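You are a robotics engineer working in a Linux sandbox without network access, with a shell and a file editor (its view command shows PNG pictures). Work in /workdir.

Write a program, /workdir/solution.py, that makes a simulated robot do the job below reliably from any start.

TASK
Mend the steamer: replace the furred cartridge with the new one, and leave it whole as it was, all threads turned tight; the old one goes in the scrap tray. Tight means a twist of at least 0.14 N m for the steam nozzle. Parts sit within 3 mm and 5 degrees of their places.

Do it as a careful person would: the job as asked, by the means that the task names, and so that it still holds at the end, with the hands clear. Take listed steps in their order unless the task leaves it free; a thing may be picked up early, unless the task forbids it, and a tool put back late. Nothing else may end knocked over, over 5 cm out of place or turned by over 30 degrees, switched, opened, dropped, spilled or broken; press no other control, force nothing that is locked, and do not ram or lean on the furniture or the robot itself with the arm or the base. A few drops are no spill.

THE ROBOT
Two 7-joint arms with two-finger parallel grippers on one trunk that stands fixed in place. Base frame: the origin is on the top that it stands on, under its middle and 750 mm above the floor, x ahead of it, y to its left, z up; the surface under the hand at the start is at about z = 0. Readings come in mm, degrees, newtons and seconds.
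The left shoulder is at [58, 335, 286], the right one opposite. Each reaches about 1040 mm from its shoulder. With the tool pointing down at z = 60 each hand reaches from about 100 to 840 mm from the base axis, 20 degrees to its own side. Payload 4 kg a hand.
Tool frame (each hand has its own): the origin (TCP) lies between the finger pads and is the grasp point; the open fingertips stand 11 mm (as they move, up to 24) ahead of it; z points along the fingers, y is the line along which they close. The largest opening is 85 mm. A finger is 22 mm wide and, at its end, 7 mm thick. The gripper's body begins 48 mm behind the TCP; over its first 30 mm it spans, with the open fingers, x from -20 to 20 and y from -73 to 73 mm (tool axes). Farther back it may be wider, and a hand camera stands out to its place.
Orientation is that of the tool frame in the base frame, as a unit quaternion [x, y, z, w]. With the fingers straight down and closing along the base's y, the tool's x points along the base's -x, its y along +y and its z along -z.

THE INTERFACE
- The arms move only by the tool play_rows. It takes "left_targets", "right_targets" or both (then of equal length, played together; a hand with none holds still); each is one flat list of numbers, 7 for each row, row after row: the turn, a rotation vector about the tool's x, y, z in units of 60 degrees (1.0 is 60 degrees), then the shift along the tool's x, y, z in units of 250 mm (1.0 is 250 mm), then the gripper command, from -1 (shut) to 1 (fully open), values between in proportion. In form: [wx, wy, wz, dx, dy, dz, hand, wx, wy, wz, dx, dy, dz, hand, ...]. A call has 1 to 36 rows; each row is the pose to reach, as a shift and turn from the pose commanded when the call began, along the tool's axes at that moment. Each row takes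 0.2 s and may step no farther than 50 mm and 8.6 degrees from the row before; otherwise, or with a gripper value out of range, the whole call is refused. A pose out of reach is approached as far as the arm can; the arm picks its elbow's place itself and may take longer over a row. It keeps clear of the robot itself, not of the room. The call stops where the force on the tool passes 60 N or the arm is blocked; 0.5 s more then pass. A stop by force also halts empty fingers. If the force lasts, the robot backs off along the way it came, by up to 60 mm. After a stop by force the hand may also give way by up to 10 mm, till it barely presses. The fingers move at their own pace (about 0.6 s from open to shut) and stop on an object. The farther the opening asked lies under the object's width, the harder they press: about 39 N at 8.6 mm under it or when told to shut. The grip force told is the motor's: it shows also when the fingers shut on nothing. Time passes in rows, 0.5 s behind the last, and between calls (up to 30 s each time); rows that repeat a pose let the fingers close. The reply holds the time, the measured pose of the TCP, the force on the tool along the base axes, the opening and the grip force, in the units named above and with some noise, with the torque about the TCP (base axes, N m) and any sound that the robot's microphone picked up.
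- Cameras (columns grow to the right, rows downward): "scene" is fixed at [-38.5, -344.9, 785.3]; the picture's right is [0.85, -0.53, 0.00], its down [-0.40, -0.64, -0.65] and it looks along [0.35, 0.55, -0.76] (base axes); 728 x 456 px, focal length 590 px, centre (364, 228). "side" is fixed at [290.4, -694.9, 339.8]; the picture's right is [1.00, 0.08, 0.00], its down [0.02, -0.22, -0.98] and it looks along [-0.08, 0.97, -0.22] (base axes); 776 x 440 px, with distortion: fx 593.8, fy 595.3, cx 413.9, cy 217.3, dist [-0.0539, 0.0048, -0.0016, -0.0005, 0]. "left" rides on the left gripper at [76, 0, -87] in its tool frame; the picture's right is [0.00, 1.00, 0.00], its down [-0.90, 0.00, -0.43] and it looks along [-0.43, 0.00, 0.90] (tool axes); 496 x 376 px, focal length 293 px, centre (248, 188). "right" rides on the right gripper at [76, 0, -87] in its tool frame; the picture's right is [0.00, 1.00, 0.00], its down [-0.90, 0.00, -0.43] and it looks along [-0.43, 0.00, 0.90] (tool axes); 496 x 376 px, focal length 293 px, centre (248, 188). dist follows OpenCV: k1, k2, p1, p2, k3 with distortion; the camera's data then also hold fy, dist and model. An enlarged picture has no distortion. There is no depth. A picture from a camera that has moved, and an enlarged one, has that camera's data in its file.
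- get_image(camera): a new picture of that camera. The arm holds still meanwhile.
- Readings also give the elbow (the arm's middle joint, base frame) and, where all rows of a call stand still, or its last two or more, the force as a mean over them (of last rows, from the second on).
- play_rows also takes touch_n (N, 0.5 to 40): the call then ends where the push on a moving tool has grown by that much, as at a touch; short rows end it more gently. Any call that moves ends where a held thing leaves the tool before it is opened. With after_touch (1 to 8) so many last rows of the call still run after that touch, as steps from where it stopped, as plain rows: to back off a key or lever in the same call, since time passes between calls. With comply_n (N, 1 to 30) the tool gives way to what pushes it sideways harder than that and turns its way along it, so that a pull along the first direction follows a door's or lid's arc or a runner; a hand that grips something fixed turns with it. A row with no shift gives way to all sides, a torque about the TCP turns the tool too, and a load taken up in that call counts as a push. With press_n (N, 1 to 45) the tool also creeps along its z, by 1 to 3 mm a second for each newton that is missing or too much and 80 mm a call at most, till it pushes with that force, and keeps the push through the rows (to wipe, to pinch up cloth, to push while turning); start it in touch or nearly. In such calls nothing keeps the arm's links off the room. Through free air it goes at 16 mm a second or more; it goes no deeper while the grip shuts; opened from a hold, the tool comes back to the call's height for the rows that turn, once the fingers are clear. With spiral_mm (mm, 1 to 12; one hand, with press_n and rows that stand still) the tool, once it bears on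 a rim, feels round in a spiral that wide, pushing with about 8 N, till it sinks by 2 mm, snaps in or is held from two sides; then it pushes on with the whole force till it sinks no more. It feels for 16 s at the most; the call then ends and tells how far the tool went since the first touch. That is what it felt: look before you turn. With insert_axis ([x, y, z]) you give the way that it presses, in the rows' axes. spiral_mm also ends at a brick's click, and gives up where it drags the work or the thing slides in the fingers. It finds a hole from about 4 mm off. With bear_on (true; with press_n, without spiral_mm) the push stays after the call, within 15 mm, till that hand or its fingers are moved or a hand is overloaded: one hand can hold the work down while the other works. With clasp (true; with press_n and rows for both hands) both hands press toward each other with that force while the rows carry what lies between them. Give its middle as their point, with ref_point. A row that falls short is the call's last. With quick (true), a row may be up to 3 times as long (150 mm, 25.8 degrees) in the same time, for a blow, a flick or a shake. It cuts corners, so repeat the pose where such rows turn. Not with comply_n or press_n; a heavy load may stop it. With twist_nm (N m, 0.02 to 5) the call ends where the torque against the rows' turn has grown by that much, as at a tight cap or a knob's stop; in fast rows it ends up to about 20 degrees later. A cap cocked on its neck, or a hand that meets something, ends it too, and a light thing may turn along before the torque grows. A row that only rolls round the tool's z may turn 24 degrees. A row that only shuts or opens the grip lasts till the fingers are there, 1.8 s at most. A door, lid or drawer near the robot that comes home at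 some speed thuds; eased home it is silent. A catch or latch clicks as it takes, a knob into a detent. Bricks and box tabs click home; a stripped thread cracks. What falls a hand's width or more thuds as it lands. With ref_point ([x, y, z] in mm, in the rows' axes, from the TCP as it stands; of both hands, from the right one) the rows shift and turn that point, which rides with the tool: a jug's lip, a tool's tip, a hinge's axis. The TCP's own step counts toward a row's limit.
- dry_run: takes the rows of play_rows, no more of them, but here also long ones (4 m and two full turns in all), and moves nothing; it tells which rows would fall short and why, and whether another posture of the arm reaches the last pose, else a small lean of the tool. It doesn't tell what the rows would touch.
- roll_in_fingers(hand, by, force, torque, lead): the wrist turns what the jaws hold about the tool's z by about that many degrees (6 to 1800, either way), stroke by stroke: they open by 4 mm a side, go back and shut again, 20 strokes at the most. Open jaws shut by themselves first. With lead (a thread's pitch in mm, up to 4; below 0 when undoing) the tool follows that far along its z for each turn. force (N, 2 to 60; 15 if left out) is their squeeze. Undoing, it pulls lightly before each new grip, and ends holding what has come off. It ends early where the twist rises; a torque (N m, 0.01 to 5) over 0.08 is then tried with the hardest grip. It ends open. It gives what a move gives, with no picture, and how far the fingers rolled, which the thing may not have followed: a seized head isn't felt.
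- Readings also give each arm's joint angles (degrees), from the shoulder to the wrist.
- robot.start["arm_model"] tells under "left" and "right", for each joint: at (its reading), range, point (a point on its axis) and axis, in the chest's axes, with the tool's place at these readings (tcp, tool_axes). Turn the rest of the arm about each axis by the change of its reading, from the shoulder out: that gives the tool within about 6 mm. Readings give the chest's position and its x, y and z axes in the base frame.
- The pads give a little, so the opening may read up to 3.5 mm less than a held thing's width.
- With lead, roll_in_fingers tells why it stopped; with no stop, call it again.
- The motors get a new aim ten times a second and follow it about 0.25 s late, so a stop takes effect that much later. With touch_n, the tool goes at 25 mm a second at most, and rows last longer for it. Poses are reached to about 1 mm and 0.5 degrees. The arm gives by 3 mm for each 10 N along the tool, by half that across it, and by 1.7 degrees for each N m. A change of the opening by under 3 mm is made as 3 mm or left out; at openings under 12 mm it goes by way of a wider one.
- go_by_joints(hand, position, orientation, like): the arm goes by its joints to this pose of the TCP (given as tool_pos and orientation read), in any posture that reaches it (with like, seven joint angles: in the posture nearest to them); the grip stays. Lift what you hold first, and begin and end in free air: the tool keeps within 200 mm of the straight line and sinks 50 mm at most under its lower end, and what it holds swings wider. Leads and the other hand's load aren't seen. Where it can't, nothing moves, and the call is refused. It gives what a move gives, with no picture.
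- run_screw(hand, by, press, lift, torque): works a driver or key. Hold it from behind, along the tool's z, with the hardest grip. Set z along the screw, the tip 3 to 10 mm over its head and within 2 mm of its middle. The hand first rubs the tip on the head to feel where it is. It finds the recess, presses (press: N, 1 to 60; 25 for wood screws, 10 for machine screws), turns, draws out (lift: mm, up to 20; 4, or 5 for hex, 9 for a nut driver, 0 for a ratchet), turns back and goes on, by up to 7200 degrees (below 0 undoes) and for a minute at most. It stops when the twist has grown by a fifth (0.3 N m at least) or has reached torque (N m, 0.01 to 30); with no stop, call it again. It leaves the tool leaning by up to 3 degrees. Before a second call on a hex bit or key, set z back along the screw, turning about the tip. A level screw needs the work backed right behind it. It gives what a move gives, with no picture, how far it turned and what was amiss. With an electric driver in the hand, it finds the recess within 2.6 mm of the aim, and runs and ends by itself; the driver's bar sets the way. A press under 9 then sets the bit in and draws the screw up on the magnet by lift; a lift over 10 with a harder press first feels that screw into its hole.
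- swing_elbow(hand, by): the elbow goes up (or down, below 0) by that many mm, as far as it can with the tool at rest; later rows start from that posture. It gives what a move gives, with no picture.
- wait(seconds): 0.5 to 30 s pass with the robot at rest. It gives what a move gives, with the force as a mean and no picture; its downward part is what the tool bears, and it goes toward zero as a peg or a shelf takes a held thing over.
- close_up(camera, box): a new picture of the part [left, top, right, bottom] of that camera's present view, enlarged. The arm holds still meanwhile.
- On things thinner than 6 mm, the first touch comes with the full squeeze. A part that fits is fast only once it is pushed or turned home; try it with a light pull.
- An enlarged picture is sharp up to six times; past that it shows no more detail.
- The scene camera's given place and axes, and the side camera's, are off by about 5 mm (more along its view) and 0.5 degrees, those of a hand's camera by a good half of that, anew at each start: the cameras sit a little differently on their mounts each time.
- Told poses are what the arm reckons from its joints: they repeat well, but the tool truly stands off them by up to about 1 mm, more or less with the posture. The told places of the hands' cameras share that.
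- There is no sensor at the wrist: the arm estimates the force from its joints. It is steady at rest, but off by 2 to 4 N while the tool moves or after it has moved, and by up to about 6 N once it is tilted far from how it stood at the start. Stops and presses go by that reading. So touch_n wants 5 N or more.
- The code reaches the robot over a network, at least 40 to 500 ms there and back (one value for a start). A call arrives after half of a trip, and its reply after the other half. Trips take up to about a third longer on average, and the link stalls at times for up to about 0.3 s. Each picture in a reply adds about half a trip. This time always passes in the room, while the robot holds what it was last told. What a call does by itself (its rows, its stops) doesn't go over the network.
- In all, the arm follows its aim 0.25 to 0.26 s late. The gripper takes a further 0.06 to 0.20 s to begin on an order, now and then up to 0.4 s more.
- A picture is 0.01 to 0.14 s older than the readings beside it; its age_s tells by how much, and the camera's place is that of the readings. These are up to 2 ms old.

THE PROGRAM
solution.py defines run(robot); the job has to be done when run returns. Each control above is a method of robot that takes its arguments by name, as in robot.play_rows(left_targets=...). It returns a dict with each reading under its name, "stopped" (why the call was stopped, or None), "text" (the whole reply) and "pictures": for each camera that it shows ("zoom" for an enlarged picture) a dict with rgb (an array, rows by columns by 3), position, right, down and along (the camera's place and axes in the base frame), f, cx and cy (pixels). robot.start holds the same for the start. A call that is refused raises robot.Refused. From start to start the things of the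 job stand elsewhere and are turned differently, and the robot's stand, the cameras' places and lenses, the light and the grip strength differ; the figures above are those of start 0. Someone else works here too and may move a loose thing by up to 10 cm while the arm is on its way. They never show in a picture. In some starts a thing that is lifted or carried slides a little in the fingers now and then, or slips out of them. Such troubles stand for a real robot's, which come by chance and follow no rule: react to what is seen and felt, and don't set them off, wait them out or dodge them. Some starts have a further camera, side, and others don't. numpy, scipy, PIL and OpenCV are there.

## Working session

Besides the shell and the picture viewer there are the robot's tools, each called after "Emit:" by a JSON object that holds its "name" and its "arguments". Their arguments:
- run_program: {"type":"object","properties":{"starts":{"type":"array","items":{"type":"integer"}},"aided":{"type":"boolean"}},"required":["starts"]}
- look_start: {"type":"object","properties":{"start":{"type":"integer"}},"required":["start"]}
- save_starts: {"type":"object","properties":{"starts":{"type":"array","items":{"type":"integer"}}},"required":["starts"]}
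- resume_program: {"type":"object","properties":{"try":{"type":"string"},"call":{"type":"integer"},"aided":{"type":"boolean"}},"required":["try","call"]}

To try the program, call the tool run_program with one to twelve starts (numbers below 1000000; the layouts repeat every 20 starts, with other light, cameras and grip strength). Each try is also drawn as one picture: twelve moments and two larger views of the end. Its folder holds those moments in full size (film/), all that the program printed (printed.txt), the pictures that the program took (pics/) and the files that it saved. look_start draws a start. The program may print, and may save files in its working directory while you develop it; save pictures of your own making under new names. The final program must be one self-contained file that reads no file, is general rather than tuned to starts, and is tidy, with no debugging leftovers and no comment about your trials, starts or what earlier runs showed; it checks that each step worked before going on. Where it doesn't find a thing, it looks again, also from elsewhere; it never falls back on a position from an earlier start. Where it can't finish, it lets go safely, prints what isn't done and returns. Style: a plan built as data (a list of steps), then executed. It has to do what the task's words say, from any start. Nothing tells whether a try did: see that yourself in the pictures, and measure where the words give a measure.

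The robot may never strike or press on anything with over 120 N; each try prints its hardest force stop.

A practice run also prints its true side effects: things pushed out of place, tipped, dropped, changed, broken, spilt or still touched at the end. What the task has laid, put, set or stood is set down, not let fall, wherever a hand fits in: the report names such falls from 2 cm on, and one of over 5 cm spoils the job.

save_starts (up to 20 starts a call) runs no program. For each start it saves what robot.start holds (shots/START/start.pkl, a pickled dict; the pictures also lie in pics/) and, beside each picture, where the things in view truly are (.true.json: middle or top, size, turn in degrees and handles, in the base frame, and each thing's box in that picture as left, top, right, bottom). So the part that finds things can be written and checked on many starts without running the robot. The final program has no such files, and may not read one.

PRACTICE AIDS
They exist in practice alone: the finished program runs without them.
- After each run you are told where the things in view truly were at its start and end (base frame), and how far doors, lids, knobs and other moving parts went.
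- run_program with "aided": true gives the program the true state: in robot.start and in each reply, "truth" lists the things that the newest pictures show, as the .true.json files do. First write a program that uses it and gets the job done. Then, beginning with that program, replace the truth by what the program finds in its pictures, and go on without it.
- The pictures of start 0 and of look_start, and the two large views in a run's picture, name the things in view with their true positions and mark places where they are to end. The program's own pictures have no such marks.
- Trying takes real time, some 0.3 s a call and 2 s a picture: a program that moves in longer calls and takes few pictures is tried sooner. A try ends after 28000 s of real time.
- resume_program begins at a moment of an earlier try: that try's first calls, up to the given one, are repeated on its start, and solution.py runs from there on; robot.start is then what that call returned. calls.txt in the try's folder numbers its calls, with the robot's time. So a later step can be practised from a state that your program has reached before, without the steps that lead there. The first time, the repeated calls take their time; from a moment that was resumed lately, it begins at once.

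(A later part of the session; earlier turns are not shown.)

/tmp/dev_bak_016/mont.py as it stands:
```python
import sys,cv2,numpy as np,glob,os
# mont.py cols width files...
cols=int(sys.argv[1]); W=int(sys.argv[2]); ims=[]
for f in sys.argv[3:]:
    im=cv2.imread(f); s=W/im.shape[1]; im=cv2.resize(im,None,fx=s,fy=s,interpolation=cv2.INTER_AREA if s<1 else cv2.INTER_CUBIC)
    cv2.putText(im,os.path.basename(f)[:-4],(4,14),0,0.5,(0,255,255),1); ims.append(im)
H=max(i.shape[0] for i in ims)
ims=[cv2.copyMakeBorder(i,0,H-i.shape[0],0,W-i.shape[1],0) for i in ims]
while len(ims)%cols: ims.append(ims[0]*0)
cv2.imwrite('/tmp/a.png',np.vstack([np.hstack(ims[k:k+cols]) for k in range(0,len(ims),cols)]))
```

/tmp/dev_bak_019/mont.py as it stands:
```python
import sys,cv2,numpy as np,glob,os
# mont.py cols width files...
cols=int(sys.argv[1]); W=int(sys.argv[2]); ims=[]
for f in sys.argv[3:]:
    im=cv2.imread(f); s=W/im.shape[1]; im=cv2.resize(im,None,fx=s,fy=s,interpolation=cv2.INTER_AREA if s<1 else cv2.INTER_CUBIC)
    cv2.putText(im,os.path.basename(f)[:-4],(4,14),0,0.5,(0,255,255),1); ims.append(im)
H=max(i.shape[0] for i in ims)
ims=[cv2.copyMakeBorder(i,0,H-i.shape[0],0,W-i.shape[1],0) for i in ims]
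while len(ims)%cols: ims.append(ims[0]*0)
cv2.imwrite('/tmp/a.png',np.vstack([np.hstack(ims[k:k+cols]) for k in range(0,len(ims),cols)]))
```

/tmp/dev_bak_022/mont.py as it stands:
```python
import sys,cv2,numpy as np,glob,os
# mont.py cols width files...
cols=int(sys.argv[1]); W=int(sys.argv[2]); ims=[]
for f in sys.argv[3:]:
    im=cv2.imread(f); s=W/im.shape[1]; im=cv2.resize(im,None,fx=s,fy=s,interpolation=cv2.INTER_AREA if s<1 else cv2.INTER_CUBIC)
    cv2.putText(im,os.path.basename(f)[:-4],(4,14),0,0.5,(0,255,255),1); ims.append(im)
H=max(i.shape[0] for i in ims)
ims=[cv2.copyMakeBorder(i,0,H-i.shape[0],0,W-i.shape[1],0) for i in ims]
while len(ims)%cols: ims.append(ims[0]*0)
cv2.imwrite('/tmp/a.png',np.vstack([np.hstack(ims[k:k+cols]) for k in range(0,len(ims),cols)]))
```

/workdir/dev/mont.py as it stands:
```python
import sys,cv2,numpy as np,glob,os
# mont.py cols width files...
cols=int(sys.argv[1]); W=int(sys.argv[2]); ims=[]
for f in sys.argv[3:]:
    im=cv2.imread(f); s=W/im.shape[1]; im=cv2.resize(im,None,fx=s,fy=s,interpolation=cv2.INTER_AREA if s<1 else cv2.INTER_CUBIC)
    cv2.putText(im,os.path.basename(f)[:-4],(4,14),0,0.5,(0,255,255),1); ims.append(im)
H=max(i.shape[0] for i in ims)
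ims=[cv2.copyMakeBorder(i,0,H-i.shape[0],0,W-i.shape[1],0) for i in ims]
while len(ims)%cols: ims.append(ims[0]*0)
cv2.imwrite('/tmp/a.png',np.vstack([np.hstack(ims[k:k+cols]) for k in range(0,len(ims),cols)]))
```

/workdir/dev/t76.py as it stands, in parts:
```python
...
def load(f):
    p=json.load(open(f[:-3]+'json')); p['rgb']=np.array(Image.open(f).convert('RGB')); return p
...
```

View /tmp/a.png

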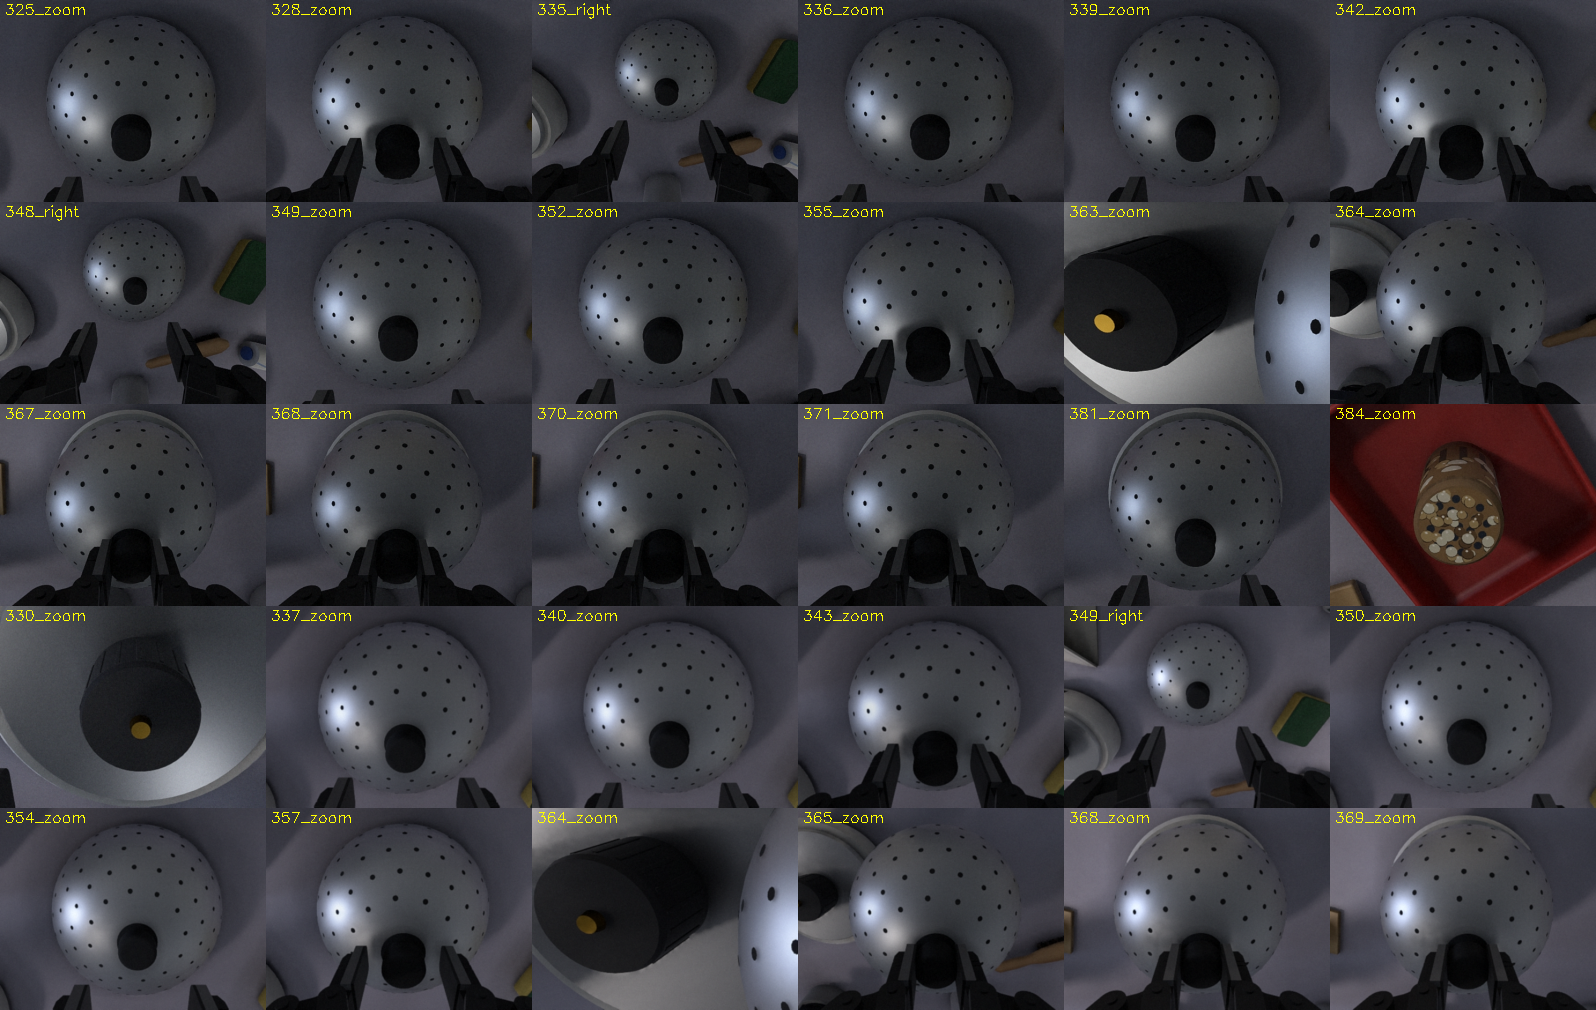

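Emit:
{"name": "run_program", "arguments": {"starts": [10000,10101,10202,10303,10404,10505,10606,10707,10808,10909], "aided": false}}

```text
start 10000: the program ran to its end; ended at 480 s after 313 calls; force stops 0; side effects: none; picture: runs/052_start10000/film.png
truly, at the start (base frame, mm): cap steamer middle [276.0, -85.0, 36.0], turned -104.0 degrees; new cartridge middle [242.0, 186.0, 43.0], turned -163.0 degrees; steam dome middle [276.0, -85.0, 105.0], turned -104.0 degrees; scrap tray top [364.0, 285.0, 4.0], turned -85.0 degrees; spray bottle trigger middle [587.0, -451.0, 225.0], turned to -0.0 degrees (shut 0.0, open 20.0); cap steamer leaflet middle [553.0, 40.0, 133.0], turned -94.0 degrees; scrap tray middle [364.0, 285.0, 15.0], turned -85.0 degrees; spray bottle middle [600.0, -485.0, 135.0], turned -70.0 degrees; box lid middle [263.0, 508.0, 100.0], turned -88.0 degrees; cartridge board middle [204.0, 167.0, 12.0], turned -118.0 degrees; sponge middle [390.0, -485.0, 16.0]; baseball cap middle [294.0, 505.0, 74.0], its own corners [[165.0, 584.0, 38.0], [165.0, 441.0, 27.0], [373.0, 430.0, 60.0], [370.0, 566.0, 82.0]], 71% lying open; storage box middle [263.0, 508.0, 50.0], turned -88.0 degrees
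truly, at the end (base frame, mm): cap steamer middle [276.0, -85.0, 36.0], turned -104.0 degrees; new cartridge middle [277.0, -84.0, 62.0], turned -179.0 degrees; steam dome middle [276.0, -85.0, 105.0], turned -104.0 degrees; furred cartridge middle [366.0, 286.0, 39.0], turned -59.0 degrees; scrap tray top [364.0, 285.0, 4.0], turned -85.0 degrees; box lid middle [263.0, 508.0, 100.0], turned -88.0 degrees; lid of the empty box middle [495.0, -665.0, 100.0], turned -92.0 degrees; baseball cap middle [294.0, 505.0, 74.0], its own corners [[165.0, 584.0, 38.0], [165.0, 441.0, 27.0], [373.0, 430.0, 60.0], [370.0, 566.0, 82.0]], 71% lying open; spray bottle trigger middle [587.0, -451.0, 225.0], turned to -0.0 degrees (shut 0.0, open 20.0); storage box middle [263.0, 508.0, 50.0], turned -88.0 degrees; lint roller roll middle [222.0, -607.0, 26.0], turned to 0.0 degrees (shut 0.0, open 360.0); baseball cap middle [272.0, 514.0, 49.0], its own corners [[123.0, 580.0, 15.0], [133.0, 430.0, 13.0], [343.0, 438.0, 15.0], [400.0, 607.0, 62.0]], 68% lying open; lint roller middle [215.0, -658.0, 26.0], turned 82.0 degrees; empty storage box middle [495.0, -665.0, 50.0], turned -92.0 degrees; sponge middle [390.0, -485.0, 16.0]; cap brush middle [209.0, -428.0, 16.0], turned -62.0 degrees
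truly, parts that move: spray bottle trigger turns from 0 (shut) to 20 (open) degrees: -0 at the start, -0 to -0 on the way, -0 at the end; lint roller roll turns from 0 (shut) to 360 (open) degrees: 0 at the start, 0 to 0 on the way, 0 at the end
The steamer is mended.

start 10101: the program ran to its end; ended at 545 s after 349 calls; force stops 0; side effects: none; picture: runs/052_start10101/film.png
truly, at the start (base frame, mm): cap steamer middle [196.0, -19.0, 36.0], turned -120.0 degrees; new cartridge middle [116.0, 237.0, 17.0], turned -85.0 degrees; steam dome middle [196.0, -19.0, 105.0], turned -120.0 degrees; scrap tray top [315.0, 299.0, 4.0], turned -94.0 degrees; cap steamer leaflet middle [558.0, 91.0, 133.0], turned -90.0 degrees; box lid middle [263.0, 508.0, 100.0], turned -88.0 degrees; baseball cap middle [294.0, 505.0, 74.0], its own corners [[165.0, 584.0, 38.0], [165.0, 441.0, 27.0], [373.0, 430.0, 60.0], [370.0, 566.0, 82.0]], 71% lying open; storage box middle [263.0, 508.0, 50.0], turned -88.0 degrees; baseball cap middle [272.0, 514.0, 49.0], its own corners [[123.0, 580.0, 15.0], [133.0, 430.0, 13.0], [343.0, 438.0, 15.0], [400.0, 607.0, 62.0]], 68% lying open; scrap tray middle [315.0, 299.0, 15.0], turned -94.0 degrees; baseball cap middle [269.0, 514.0, 46.0], its own corners [[133.0, 586.0, 6.0], [139.0, 432.0, 6.0], [347.0, 453.0, 14.0], [348.0, 589.0, 16.0]], 70% lying open
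truly, at the end (base frame, mm): cap steamer middle [196.0, -19.0, 36.0], turned -120.0 degrees; new cartridge middle [197.0, -19.0, 62.0], turned -6.0 degrees; steam nozzle middle [196.0, -19.0, 86.0], turned -7.0 degrees; steam dome middle [196.0, -19.0, 105.0], turned -120.0 degrees; furred cartridge middle [315.0, 299.0, 39.0], turned -119.0 degrees; scrap tray top [315.0, 299.0, 4.0], turned -94.0 degrees; box lid middle [263.0, 508.0, 100.0], turned -88.0 degrees; lid of the empty box middle [495.0, -665.0, 100.0], turned -92.0 degrees; baseball cap middle [294.0, 505.0, 74.0], its own corners [[165.0, 584.0, 38.0], [165.0, 441.0, 27.0], [373.0, 430.0, 60.0], [370.0, 566.0, 82.0]], 71% lying open; storage box middle [263.0, 508.0, 50.0], turned -88.0 degrees; lint roller roll middle [222.0, -607.0, 26.0], turned to 0.0 degrees (shut 0.0, open 360.0); baseball cap middle [272.0, 514.0, 49.0], its own corners [[123.0, 580.0, 15.0], [133.0, 430.0, 13.0], [343.0, 438.0, 15.0], [400.0, 607.0, 62.0]], 68% lying open; baseball cap middle [269.0, 514.0, 46.0], its own corners [[133.0, 586.0, 6.0], [139.0, 432.0, 6.0], [347.0, 453.0, 14.0], [348.0, 589.0, 16.0]], 70% lying open; lint roller middle [215.0, -658.0, 26.0], turned 82.0 degrees; empty storage box middle [495.0, -665.0, 50.0], turned -92.0 degrees; sponge middle [390.0, -485.0, 16.0]
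truly, parts that move: lint roller roll turns from 0 (shut) to 360 (open) degrees: 0 at the start, 0 to 0 on the way, 0 at the end
press the dome on: the dome has slipped out of the fingers
The steamer is mended.

start 10202: the program ran to its end; ended at 554 s after 313 calls; force stops 0; side effects: none; picture: runs/052_start10202/film.png
truly, at the start (base frame, mm): cap steamer middle [261.0, -8.0, 36.0], turned -38.0 degrees; new cartridge middle [243.0, 222.0, 43.0], turned -104.0 degrees; steam dome middle [261.0, -8.0, 105.0], turned -38.0 degrees; scrap tray top [360.0, 241.0, 4.0], turned -88.0 degrees; box lid middle [263.0, 508.0, 100.0], turned -88.0 degrees; baseball cap middle [294.0, 505.0, 74.0], its own corners [[165.0, 584.0, 38.0], [165.0, 441.0, 27.0], [373.0, 430.0, 60.0], [370.0, 566.0, 82.0]], 71% lying open; scrap tray middle [360.0, 241.0, 15.0], turned -88.0 degrees; storage box middle [263.0, 508.0, 50.0], turned -88.0 degrees; cap steamer leaflet middle [562.0, 100.0, 133.0], turned -87.0 degrees; baseball cap middle [272.0, 514.0, 49.0], its own corners [[123.0, 580.0, 15.0], [133.0, 430.0, 13.0], [343.0, 438.0, 15.0], [400.0, 607.0, 62.0]], 68% lying open; spray bottle trigger middle [587.0, -451.0, 225.0], turned to -0.0 degrees (shut 0.0, open 20.0); cartridge board middle [243.0, 222.0, 12.0], turned -104.0 degrees
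truly, at the end (base frame, mm): cap steamer middle [261.0, -8.0, 36.0], turned -38.0 degrees; new cartridge middle [262.0, -7.0, 62.0], turned -117.0 degrees; steam dome middle [261.0, -8.0, 105.0], turned -38.0 degrees; furred cartridge middle [361.0, 241.0, 39.0], turned 41.0 degrees; scrap tray top [360.0, 241.0, 4.0], turned -88.0 degrees; box lid middle [263.0, 508.0, 100.0], turned -88.0 degrees; lid of the empty box middle [495.0, -665.0, 100.0], turned -92.0 degrees; baseball cap middle [294.0, 505.0, 74.0], its own corners [[165.0, 584.0, 38.0], [165.0, 441.0, 27.0], [373.0, 430.0, 60.0], [370.0, 566.0, 82.0]], 71% lying open; spray bottle trigger middle [587.0, -451.0, 225.0], turned to -0.0 degrees (shut 0.0, open 20.0); storage box middle [263.0, 508.0, 50.0], turned -88.0 degrees; lint roller roll middle [222.0, -607.0, 26.0], turned to 0.0 degrees (shut 0.0, open 360.0); baseball cap middle [272.0, 514.0, 49.0], its own corners [[123.0, 580.0, 15.0], [133.0, 430.0, 13.0], [343.0, 438.0, 15.0], [400.0, 607.0, 62.0]], 68% lying open; lint roller middle [215.0, -658.0, 26.0], turned 82.0 degrees; empty storage box middle [495.0, -665.0, 50.0], turned -92.0 degrees; sponge middle [390.0, -485.0, 16.0]; cap brush middle [209.0, -428.0, 16.0], turned -62.0 degrees
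truly, parts that move: spray bottle trigger turns from 0 (shut) to 20 (open) degrees: -0 at the start, -0 to -0 on the way, -0 at the end; lint roller roll turns from 0 (shut) to 360 (open) degrees: 0 at the start, 0 to 0 on the way, 0 at the end
The steamer is mended.

start 10303: the program ran to its end; ended at 584 s after 358 calls; force stops 0; side effects: none; picture: runs/052_start10303/film.png
truly, at the start (base frame, mm): cap steamer middle [257.0, -61.0, 36.0], turned -94.0 degrees; new cartridge middle [294.0, 150.0, 17.0], turned 85.0 degrees; steam dome middle [257.0, -61.0, 105.0], turned -94.0 degrees; scrap tray top [367.0, 302.0, 4.0], turned -78.0 degrees; spray bottle trigger middle [587.0, -451.0, 225.0], turned to -0.0 degrees (shut 0.0, open 20.0); scrap tray middle [367.0, 302.0, 15.0], turned -78.0 degrees; cap steamer leaflet middle [567.0, 41.0, 133.0], turned -93.0 degrees; cartridge board middle [197.0, 181.0, 12.0], turned -97.0 degrees; spray bottle middle [600.0, -485.0, 135.0], turned -70.0 degrees; box lid middle [263.0, 508.0, 100.0], turned -88.0 degrees; sponge middle [390.0, -485.0, 16.0]; baseball cap middle [294.0, 505.0, 74.0], its own corners [[165.0, 584.0, 38.0], [165.0, 441.0, 27.0], [373.0, 430.0, 60.0], [370.0, 566.0, 82.0]], 71% lying open; storage box middle [263.0, 508.0, 50.0], turned -88.0 degrees; baseball cap middle [272.0, 514.0, 49.0], its own corners [[123.0, 580.0, 15.0], [133.0, 430.0, 13.0], [343.0, 438.0, 15.0], [400.0, 607.0, 62.0]], 68% lying open
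truly, at the end (base frame, mm): cap steamer middle [257.0, -60.0, 36.0], turned -94.0 degrees; new cartridge middle [256.0, -61.0, 62.0], turned 55.0 degrees; steam dome middle [257.0, -60.0, 105.0], turned -95.0 degrees; furred cartridge middle [366.0, 301.0, 39.0], turned -58.0 degrees; scrap tray top [367.0, 302.0, 4.0], turned -78.0 degrees; box lid middle [263.0, 508.0, 100.0], turned -88.0 degrees; lid of the empty box middle [495.0, -665.0, 100.0], turned -92.0 degrees; spray bottle trigger middle [587.0, -451.0, 225.0], turned to -0.0 degrees (shut 0.0, open 20.0); baseball cap middle [294.0, 505.0, 74.0], its own corners [[165.0, 584.0, 38.0], [165.0, 441.0, 27.0], [373.0, 430.0, 60.0], [370.0, 566.0, 82.0]], 71% lying open; storage box middle [263.0, 508.0, 50.0], turned -88.0 degrees; lint roller roll middle [222.0, -607.0, 26.0], turned to 0.0 degrees (shut 0.0, open 360.0); baseball cap middle [272.0, 514.0, 49.0], its own corners [[123.0, 580.0, 15.0], [133.0, 430.0, 13.0], [343.0, 438.0, 15.0], [400.0, 607.0, 62.0]], 68% lying open; lint roller middle [215.0, -658.0, 26.0], turned 82.0 degrees; empty storage box middle [495.0, -665.0, 50.0], turned -92.0 degrees; sponge middle [390.0, -485.0, 16.0]; cap brush middle [209.0, -428.0, 16.0], turned -62.0 degrees
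truly, parts that move: spray bottle trigger turns from 0 (shut) to 20 (open) degrees: -0 at the start, -0 to -0 on the way, -0 at the end; lint roller roll turns from 0 (shut) to 360 (open) degrees: 0 at the start, 0 to 0 on the way, 0 at the end
press the dome on: the dome has slipped out of the fingers
The steamer is mended.

start 10404: the program ran to its end; ended at 640 s after 341 calls; force stops 0; side effects: none; picture: runs/052_start10404/film.png
truly, at the start (base frame, mm): cap steamer middle [313.0, -14.0, 36.0], turned -54.0 degrees; new cartridge middle [256.0, 244.0, 43.0], turned 20.0 degrees; steam dome middle [313.0, -14.0, 105.0], turned -54.0 degrees; scrap tray top [368.0, 268.0, 4.0], turned -85.0 degrees; cap steamer leaflet middle [569.0, 14.0, 133.0], turned -88.0 degrees; scrap tray middle [368.0, 268.0, 15.0], turned -85.0 degrees; box lid middle [263.0, 508.0, 100.0], turned -88.0 degrees; baseball cap middle [294.0, 505.0, 74.0], its own corners [[165.0, 584.0, 38.0], [165.0, 441.0, 27.0], [373.0, 430.0, 60.0], [370.0, 566.0, 82.0]], 71% lying open; storage box middle [263.0, 508.0, 50.0], turned -88.0 degrees; baseball cap middle [272.0, 514.0, 49.0], its own corners [[123.0, 580.0, 15.0], [133.0, 430.0, 13.0], [343.0, 438.0, 15.0], [400.0, 607.0, 62.0]], 68% lying open; baseball cap middle [269.0, 514.0, 46.0], its own corners [[133.0, 586.0, 6.0], [139.0, 432.0, 6.0], [347.0, 453.0, 14.0], [348.0, 589.0, 16.0]], 70% lying open; cartridge board middle [224.0, 216.0, 12.0], turned -93.0 degrees
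truly, at the end (base frame, mm): cap steamer middle [313.0, -14.0, 36.0], turned -54.0 degrees; new cartridge middle [313.0, -15.0, 62.0], turned -12.0 degrees; steam dome middle [313.0, -14.0, 105.0], turned -54.0 degrees; furred cartridge middle [368.0, 269.0, 39.0], turned -39.0 degrees; scrap tray top [368.0, 268.0, 4.0], turned -85.0 degrees; box lid middle [263.0, 508.0, 100.0], turned -88.0 degrees; lid of the empty box middle [495.0, -665.0, 100.0], turned -92.0 degrees; baseball cap middle [294.0, 505.0, 74.0], its own corners [[165.0, 584.0, 38.0], [165.0, 441.0, 27.0], [373.0, 430.0, 60.0], [370.0, 566.0, 82.0]], 71% lying open; storage box middle [263.0, 508.0, 50.0], turned -88.0 degrees; baseball cap middle [272.0, 514.0, 49.0], its own corners [[123.0, 580.0, 15.0], [133.0, 430.0, 13.0], [343.0, 438.0, 15.0], [400.0, 607.0, 62.0]], 68% lying open; lint roller roll middle [222.0, -607.0, 26.0], turned to 0.0 degrees (shut 0.0, open 360.0); baseball cap middle [269.0, 514.0, 46.0], its own corners [[133.0, 586.0, 6.0], [139.0, 432.0, 6.0], [347.0, 453.0, 14.0], [348.0, 589.0, 16.0]], 70% lying open; lint roller middle [215.0, -658.0, 26.0], turned 82.0 degrees; empty storage box middle [495.0, -665.0, 50.0], turned -92.0 degrees; sponge middle [390.0, -485.0, 16.0]; cap brush middle [209.0, -428.0, 16.0], turned -62.0 degrees
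truly, parts that move: lint roller roll turns from 0 (shut) to 360 (open) degrees: 0 at the start, 0 to 0 on the way, 0 at the end
push the new cartridge home: the new cartridge has slipped out of the fingers
The steamer is mended.

start 10505: the program ran to its end; ended at 606 s after 414 calls; force stops 0; side effects: none; picture: runs/052_start10505/film.png
truly, at the start (base frame, mm): cap steamer middle [275.0, -15.0, 36.0], turned -49.0 degrees; new cartridge middle [226.0, 261.0, 43.0], turned -95.0 degrees; steam dome middle [275.0, -15.0, 105.0], turned -49.0 degrees; scrap tray top [356.0, 299.0, 4.0], turned -73.0 degrees; cap steamer leaflet middle [542.0, 64.0, 133.0], turned -90.0 degrees; scrap tray middle [356.0, 299.0, 15.0], turned -73.0 degrees; spray bottle trigger middle [587.0, -401.0, 225.0], turned to -0.0 degrees (shut 0.0, open 20.0); cartridge board middle [189.0, 237.0, 12.0], turned -100.0 degrees; box lid middle [263.0, 558.0, 100.0], turned -88.0 degrees; spray bottle middle [600.0, -435.0, 135.0], turned -70.0 degrees; baseball cap middle [294.0, 555.0, 74.0], its own corners [[165.0, 634.0, 38.0], [165.0, 491.0, 27.0], [373.0, 480.0, 60.0], [370.0, 616.0, 82.0]], 71% lying open
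truly, at the end (base frame, mm): cap steamer middle [275.0, -15.0, 36.0], turned -49.0 degrees; new cartridge middle [276.0, -15.0, 62.0], turned -114.0 degrees; steam dome middle [275.0, -15.0, 105.0], turned -49.0 degrees; furred cartridge middle [358.0, 299.0, 39.0], turned -37.0 degrees; scrap tray top [356.0, 299.0, 4.0], turned -73.0 degrees; box lid middle [263.0, 558.0, 100.0], turned -88.0 degrees; lid of the empty box middle [495.0, -615.0, 100.0], turned -92.0 degrees; baseball cap middle [294.0, 555.0, 74.0], its own corners [[165.0, 634.0, 38.0], [165.0, 491.0, 27.0], [373.0, 480.0, 60.0], [370.0, 616.0, 82.0]], 71% lying open; storage box middle [263.0, 558.0, 50.0], turned -88.0 degrees; baseball cap middle [272.0, 564.0, 49.0], its own corners [[123.0, 630.0, 15.0], [133.0, 480.0, 13.0], [343.0, 488.0, 15.0], [400.0, 657.0, 62.0]], 68% lying open; spray bottle trigger middle [587.0, -401.0, 225.0], turned to -0.0 degrees (shut 0.0, open 20.0); lint roller middle [215.0, -608.0, 26.0], turned 82.0 degrees; lint roller roll middle [222.0, -557.0, 26.0], turned to 0.0 degrees (shut 0.0, open 360.0); empty storage box middle [495.0, -615.0, 50.0], turned -92.0 degrees; sponge middle [390.0, -435.0, 16.0]; spray bottle middle [600.0, -435.0, 135.0], turned -70.0 degrees
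truly, parts that move: spray bottle trigger turns from 0 (shut) to 20 (open) degrees: -0 at the start, -0 to -0 on the way, -0 at the end; lint roller roll turns from 0 (shut) to 360 (open) degrees: 0 at the start, 0 to 0 on the way, 0 at the end
press the dome on: the dome sits askew
press the dome on: the dome sits askew
press the dome on: the dome sits askew
The steamer is mended.

start 10606: the program ran to its end; ended at 554 s after 343 calls; force stops 0; side effects: none; picture: runs/052_start10606/film.png
truly, at the start (base frame, mm): cap steamer middle [226.0, 10.0, 36.0], turned -102.0 degrees; new cartridge middle [252.0, 169.0, 17.0], turned -124.0 degrees; steam dome middle [226.0, 10.0, 105.0], turned -102.0 degrees; scrap tray top [358.0, 285.0, 4.0], turned -73.0 degrees; cap steamer leaflet middle [570.0, -23.0, 133.0], turned -94.0 degrees; scrap tray middle [358.0, 285.0, 15.0], turned -73.0 degrees; box lid middle [263.0, 508.0, 100.0], turned -88.0 degrees; baseball cap middle [294.0, 505.0, 74.0], its own corners [[165.0, 584.0, 38.0], [165.0, 441.0, 27.0], [373.0, 430.0, 60.0], [370.0, 566.0, 82.0]], 71% lying open; storage box middle [263.0, 508.0, 50.0], turned -88.0 degrees; spray bottle trigger middle [587.0, -451.0, 225.0], turned to -0.0 degrees (shut 0.0, open 20.0); baseball cap middle [272.0, 514.0, 49.0], its own corners [[123.0, 580.0, 15.0], [133.0, 430.0, 13.0], [343.0, 438.0, 15.0], [400.0, 607.0, 62.0]], 68% lying open
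truly, at the end (base frame, mm): cap steamer middle [223.0, 3.0, 36.0], turned -102.0 degrees; new cartridge middle [224.0, 2.0, 63.0], turned 177.0 degrees; steam dome middle [223.0, 3.0, 105.0], turned -102.0 degrees; furred cartridge middle [358.0, 285.0, 39.0], turned -88.0 degrees; scrap tray top [358.0, 285.0, 4.0], turned -73.0 degrees; box lid middle [263.0, 508.0, 100.0], turned -88.0 degrees; lid of the empty box middle [495.0, -665.0, 100.0], turned -92.0 degrees; baseball cap middle [294.0, 505.0, 74.0], its own corners [[165.0, 584.0, 38.0], [165.0, 441.0, 27.0], [373.0, 430.0, 60.0], [370.0, 566.0, 82.0]], 71% lying open; spray bottle trigger middle [587.0, -451.0, 225.0], turned to -0.0 degrees (shut 0.0, open 20.0); storage box middle [263.0, 508.0, 50.0], turned -88.0 degrees; lint roller roll middle [222.0, -607.0, 26.0], turned to 0.0 degrees (shut 0.0, open 360.0); baseball cap middle [272.0, 514.0, 49.0], its own corners [[123.0, 580.0, 15.0], [133.0, 430.0, 13.0], [343.0, 438.0, 15.0], [400.0, 607.0, 62.0]], 68% lying open; lint roller middle [215.0, -658.0, 26.0], turned 82.0 degrees; empty storage box middle [495.0, -665.0, 50.0], turned -92.0 degrees; sponge middle [390.0, -485.0, 16.0]; cap brush middle [209.0, -428.0, 16.0], turned -62.0 degrees
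truly, parts that move: spray bottle trigger turns from 0 (shut) to 20 (open) degrees: -0 at the start, -0 to -0 on the way, -0 at the end; lint roller roll turns from 0 (shut) to 360 (open) degrees: 0 at the start, 0 to 0 on the way, 0 at the end
The steamer is mended.

start 10707: the program ran to its end; ended at 682 s after 351 calls; force stops 0; side effects: none; picture: runs/052_start10707/film.png
truly, at the start (base frame, mm): cap steamer middle [295.0, -56.0, 36.0], turned -73.0 degrees; new cartridge middle [192.0, 238.0, 43.0], turned 153.0 degrees; steam dome middle [295.0, -56.0, 105.0], turned -73.0 degrees; scrap tray top [377.0, 274.0, 4.0], turned -96.0 degrees; scrap tray middle [377.0, 274.0, 15.0], turned -96.0 degrees; cap steamer leaflet middle [558.0, -30.0, 133.0], turned -96.0 degrees; box lid middle [263.0, 508.0, 100.0], turned -88.0 degrees; cartridge board middle [231.0, 222.0, 12.0], turned -64.0 degrees; baseball cap middle [294.0, 505.0, 74.0], its own corners [[165.0, 584.0, 38.0], [165.0, 441.0, 27.0], [373.0, 430.0, 60.0], [370.0, 566.0, 82.0]], 71% lying open; storage box middle [263.0, 508.0, 50.0], turned -88.0 degrees; spray bottle trigger middle [587.0, -451.0, 225.0], turned to -0.0 degrees (shut 0.0, open 20.0); baseball cap middle [272.0, 514.0, 49.0], its own corners [[123.0, 580.0, 15.0], [133.0, 430.0, 13.0], [343.0, 438.0, 15.0], [400.0, 607.0, 62.0]], 68% lying open
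truly, at the end (base frame, mm): cap steamer middle [295.0, -56.0, 36.0], turned -73.0 degrees; new cartridge middle [295.0, -55.0, 62.0], turned 127.0 degrees; steam dome middle [295.0, -56.0, 105.0], turned -73.0 degrees; furred cartridge middle [377.0, 275.0, 39.0], turned -40.0 degrees; scrap tray top [377.0, 274.0, 4.0], turned -96.0 degrees; box lid middle [263.0, 508.0, 100.0], turned -88.0 degrees; lid of the empty box middle [495.0, -665.0, 100.0], turned -92.0 degrees; baseball cap middle [294.0, 505.0, 74.0], its own corners [[165.0, 584.0, 38.0], [165.0, 441.0, 27.0], [373.0, 430.0, 60.0], [370.0, 566.0, 82.0]], 71% lying open; spray bottle trigger middle [587.0, -451.0, 225.0], turned to -0.0 degrees (shut 0.0, open 20.0); storage box middle [263.0, 508.0, 50.0], turned -88.0 degrees; lint roller roll middle [222.0, -607.0, 26.0], turned to 0.0 degrees (shut 0.0, open 360.0); baseball cap middle [272.0, 514.0, 49.0], its own corners [[123.0, 580.0, 15.0], [133.0, 430.0, 13.0], [343.0, 438.0, 15.0], [400.0, 607.0, 62.0]], 68% lying open; lint roller middle [215.0, -658.0, 26.0], turned 82.0 degrees; empty storage box middle [495.0, -665.0, 50.0], turned -92.0 degrees; sponge middle [390.0, -485.0, 16.0]; cap brush middle [209.0, -428.0, 16.0], turned -62.0 degrees
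truly, parts that move: spray bottle trigger turns from 0 (shut) to 20 (open) degrees: -0 at the start, -0 to -0 on the way, -0 at the end; lint roller roll turns from 0 (shut) to 360 (open) degrees: 0 at the start, 0 to 0 on the way, 0 at the end
The steamer is mended.

start 10808: the program ran to its end; ended at 544 s after 331 calls; force stops 0; side effects: none; picture: runs/052_start10808/film.png
truly, at the start (base frame, mm): cap steamer middle [248.0, -69.0, 36.0], turned -127.0 degrees; new cartridge middle [299.0, 211.0, 33.0], turned -58.0 degrees; steam dome middle [248.0, -69.0, 105.0], turned -127.0 degrees; scrap tray top [370.0, 256.0, 4.0], turned -85.0 degrees; cap steamer leaflet middle [542.0, 85.0, 133.0], turned -91.0 degrees; scrap tray middle [370.0, 256.0, 15.0], turned -85.0 degrees; box lid middle [263.0, 508.0, 100.0], turned -88.0 degrees; cartridge board middle [225.0, 198.0, 12.0], turned -92.0 degrees; baseball cap middle [294.0, 505.0, 74.0], its own corners [[165.0, 584.0, 38.0], [165.0, 441.0, 27.0], [373.0, 430.0, 60.0], [370.0, 566.0, 82.0]], 71% lying open; storage box middle [263.0, 508.0, 50.0], turned -88.0 degrees; baseball cap middle [272.0, 514.0, 49.0], its own corners [[123.0, 580.0, 15.0], [133.0, 430.0, 13.0], [343.0, 438.0, 15.0], [400.0, 607.0, 62.0]], 68% lying open; spray bottle middle [600.0, -485.0, 135.0], turned -70.0 degrees; sponge middle [390.0, -485.0, 16.0]
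truly, at the end (base frame, mm): cap steamer middle [248.0, -69.0, 36.0], turned -127.0 degrees; new cartridge middle [248.0, -70.0, 62.0], turned -114.0 degrees; steam dome middle [248.0, -69.0, 105.0], turned -128.0 degrees; furred cartridge middle [354.0, 257.0, 39.0], turned -149.0 degrees; scrap tray top [370.0, 256.0, 4.0], turned -85.0 degrees; box lid middle [263.0, 508.0, 100.0], turned -88.0 degrees; lid of the empty box middle [495.0, -665.0, 100.0], turned -92.0 degrees; baseball cap middle [294.0, 505.0, 74.0], its own corners [[165.0, 584.0, 38.0], [165.0, 441.0, 27.0], [373.0, 430.0, 60.0], [370.0, 566.0, 82.0]], 71% lying open; storage box middle [263.0, 508.0, 50.0], turned -88.0 degrees; lint roller roll middle [222.0, -607.0, 26.0], turned to 0.0 degrees (shut 0.0, open 360.0); baseball cap middle [272.0, 514.0, 49.0], its own corners [[123.0, 580.0, 15.0], [133.0, 430.0, 13.0], [343.0, 438.0, 15.0], [400.0, 607.0, 62.0]], 68% lying open; lint roller middle [215.0, -658.0, 26.0], turned 82.0 degrees; empty storage box middle [495.0, -665.0, 50.0], turned -92.0 degrees; sponge middle [390.0, -485.0, 16.0]; cap brush middle [209.0, -428.0, 16.0], turned -62.0 degrees; spray bottle middle [600.0, -485.0, 135.0], turned -70.0 degrees
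truly, parts that move: lint roller roll turns from 0 (shut) to 360 (open) degrees: 0 at the start, 0 to 0 on the way, 0 at the end
The steamer is mended.

start 10909: the program ran to its end; ended at 572 s after 320 calls; force stops 0; side effects: none; picture: runs/052_start10909/film.png
truly, at the start (base frame, mm): cap steamer middle [230.0, 21.0, 36.0], turned -131.0 degrees; new cartridge middle [184.0, 339.0, 43.0], turned 114.0 degrees; steam dome middle [230.0, 21.0, 105.0], turned -131.0 degrees; scrap tray top [356.0, 359.0, 4.0], turned -84.0 degrees; box lid middle [263.0, 608.0, 100.0], turned -88.0 degrees; baseball cap middle [294.0, 605.0, 74.0], its own corners [[165.0, 684.0, 38.0], [165.0, 541.0, 27.0], [373.0, 530.0, 60.0], [370.0, 666.0, 82.0]], 71% lying open; cap steamer leaflet middle [571.0, 150.0, 133.0], turned -86.0 degrees; storage box middle [263.0, 608.0, 50.0], turned -88.0 degrees; scrap tray middle [356.0, 359.0, 15.0], turned -84.0 degrees; baseball cap middle [272.0, 614.0, 49.0], its own corners [[123.0, 680.0, 15.0], [133.0, 530.0, 13.0], [343.0, 538.0, 15.0], [400.0, 707.0, 62.0]], 68% lying open; cartridge board middle [225.0, 320.0, 12.0], turned -76.0 degrees; spray bottle trigger middle [587.0, -351.0, 225.0], turned to -0.0 degrees (shut 0.0, open 20.0)
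truly, at the end (base frame, mm): cap steamer middle [230.0, 22.0, 36.0], turned -131.0 degrees; new cartridge middle [230.0, 22.0, 62.0], turned 145.0 degrees; steam dome middle [230.0, 22.0, 105.0], turned -131.0 degrees; furred cartridge middle [341.0, 358.0, 39.0], turned -22.0 degrees; scrap tray top [356.0, 359.0, 4.0], turned -84.0 degrees; box lid middle [263.0, 608.0, 100.0], turned -88.0 degrees; baseball cap middle [294.0, 605.0, 74.0], its own corners [[165.0, 684.0, 38.0], [165.0, 541.0, 27.0], [373.0, 530.0, 60.0], [370.0, 666.0, 82.0]], 71% lying open; lid of the empty box middle [495.0, -565.0, 100.0], turned -92.0 degrees; storage box middle [263.0, 608.0, 50.0], turned -88.0 degrees; baseball cap middle [272.0, 614.0, 49.0], its own corners [[123.0, 680.0, 15.0], [133.0, 530.0, 13.0], [343.0, 538.0, 15.0], [400.0, 707.0, 62.0]], 68% lying open; lint roller middle [215.0, -558.0, 26.0], turned 82.0 degrees; empty storage box middle [495.0, -565.0, 50.0], turned -92.0 degrees; lint roller roll middle [222.0, -507.0, 26.0], turned to 0.0 degrees (shut 0.0, open 360.0); spray bottle trigger middle [587.0, -351.0, 225.0], turned to -0.0 degrees (shut 0.0, open 20.0); sponge middle [390.0, -385.0, 16.0]
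truly, parts that move: spray bottle trigger turns from 0 (shut) to 20 (open) degrees: -0 at the start, -0 to -0 on the way, -0 at the end; lint roller roll turns from 0 (shut) to 360 (open) degrees: 0 at the start, 0 to 0 on the way, 0 at the end
The steamer is mended.
```

```bash
cd /workdir && cmp solution.py /tmp/solution_clean_051.py && echo identical; python3 - <<'EOF'
import glob,json,numpy as np
for f in sorted(glob.glob('runs/052_start10505/pics/*.json'))[-36:]:
    p=json.load(open(f))
    if 'position' not in p: continue
    R=np.array([p['right'],p['down'],p['along']]).T@np.array([[0,1,0],[-.9,0,-.43],[-.43,0,.9]])
    print(f.split('/')[-1], np.round(p['position']-R@[76,0,-87],1), round(np.degrees(np.arctan2(-R[1,0],-R[0,0]))))
EOF
python3 dev/mont.py 6 266 $(ls runs/052_start10505/pics/*.png | tail -38 | head -36)
```

```text
identical
259_zoom.json [274.3 -14.6 170.1] -36
262_zoom.json [273.9 -13.3 100.1] -36
324_zoom.json [274.8 -14.5 163.2] -43
327_zoom.json [ 350.6 -239.5  164.6] -162
330_zoom.json [ 352.1 -240.   180.4] -162
333_zoom.json [ 352.3 -239.   110.4] -162
341_zoom.json [ 325.5 -169.5  235.5] -162
342_zoom.json [ 325.5 -169.6  235.5] -162
345_zoom.json [278.5 -15.7 183.6] -162
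346_zoom.json [278.5 -15.7 183.8] -162
355_zoom.json [277.9 -15.3 221.4] -165
361_zoom.json [275.2 -13.  228.9] -124
364_zoom.json [275.8 -14.4 159. ] -124
371_zoom.json [ 387.  -139.8  236.1] -139
372_zoom.json [ 386.9 -139.8  236. ] -139
375_zoom.json [279.  -15.1 182.5] -124
376_zoom.json [279.  -15.1 182.6] -124
386_zoom.json [279.1 -16.4 221.7] -124
391_zoom.json [274.8 -13.6 229.1] -124
394_zoom.json [275.8 -13.7 159.1] -124
402_zoom.json [ 387.9 -140.4  236.6] -139
403_zoom.json [ 388.  -140.5  236.5] -139
406_zoom.json [279.5 -14.7 182.8] -124
407_zoom.json [279.6 -14.8 182.9] -124
416_zoom.json [279.4 -15.4 222.4] -124
421_zoom.json [275.9 -13.9 229.5] -124
425_zoom.json [276.1 -14.2 159.4] -124
432_zoom.json [ 388.  -139.3  235.9] -139
433_zoom.json [ 388.  -139.4  236. ] -139
436_zoom.json [277.9 -14.8 182. ] -124
437_zoom.json [278.  -14.9 182. ] -124
439_zoom.json [277.9 -14.5 182.4] -127
440_zoom.json [277.8 -14.5 182.4] -127
448_zoom.json [277.8 -14.7 221.3] -127
455_zoom.json [358.3 297.8 194.7] 175
456_left.json [358.3 297.9 194.7] 175
```

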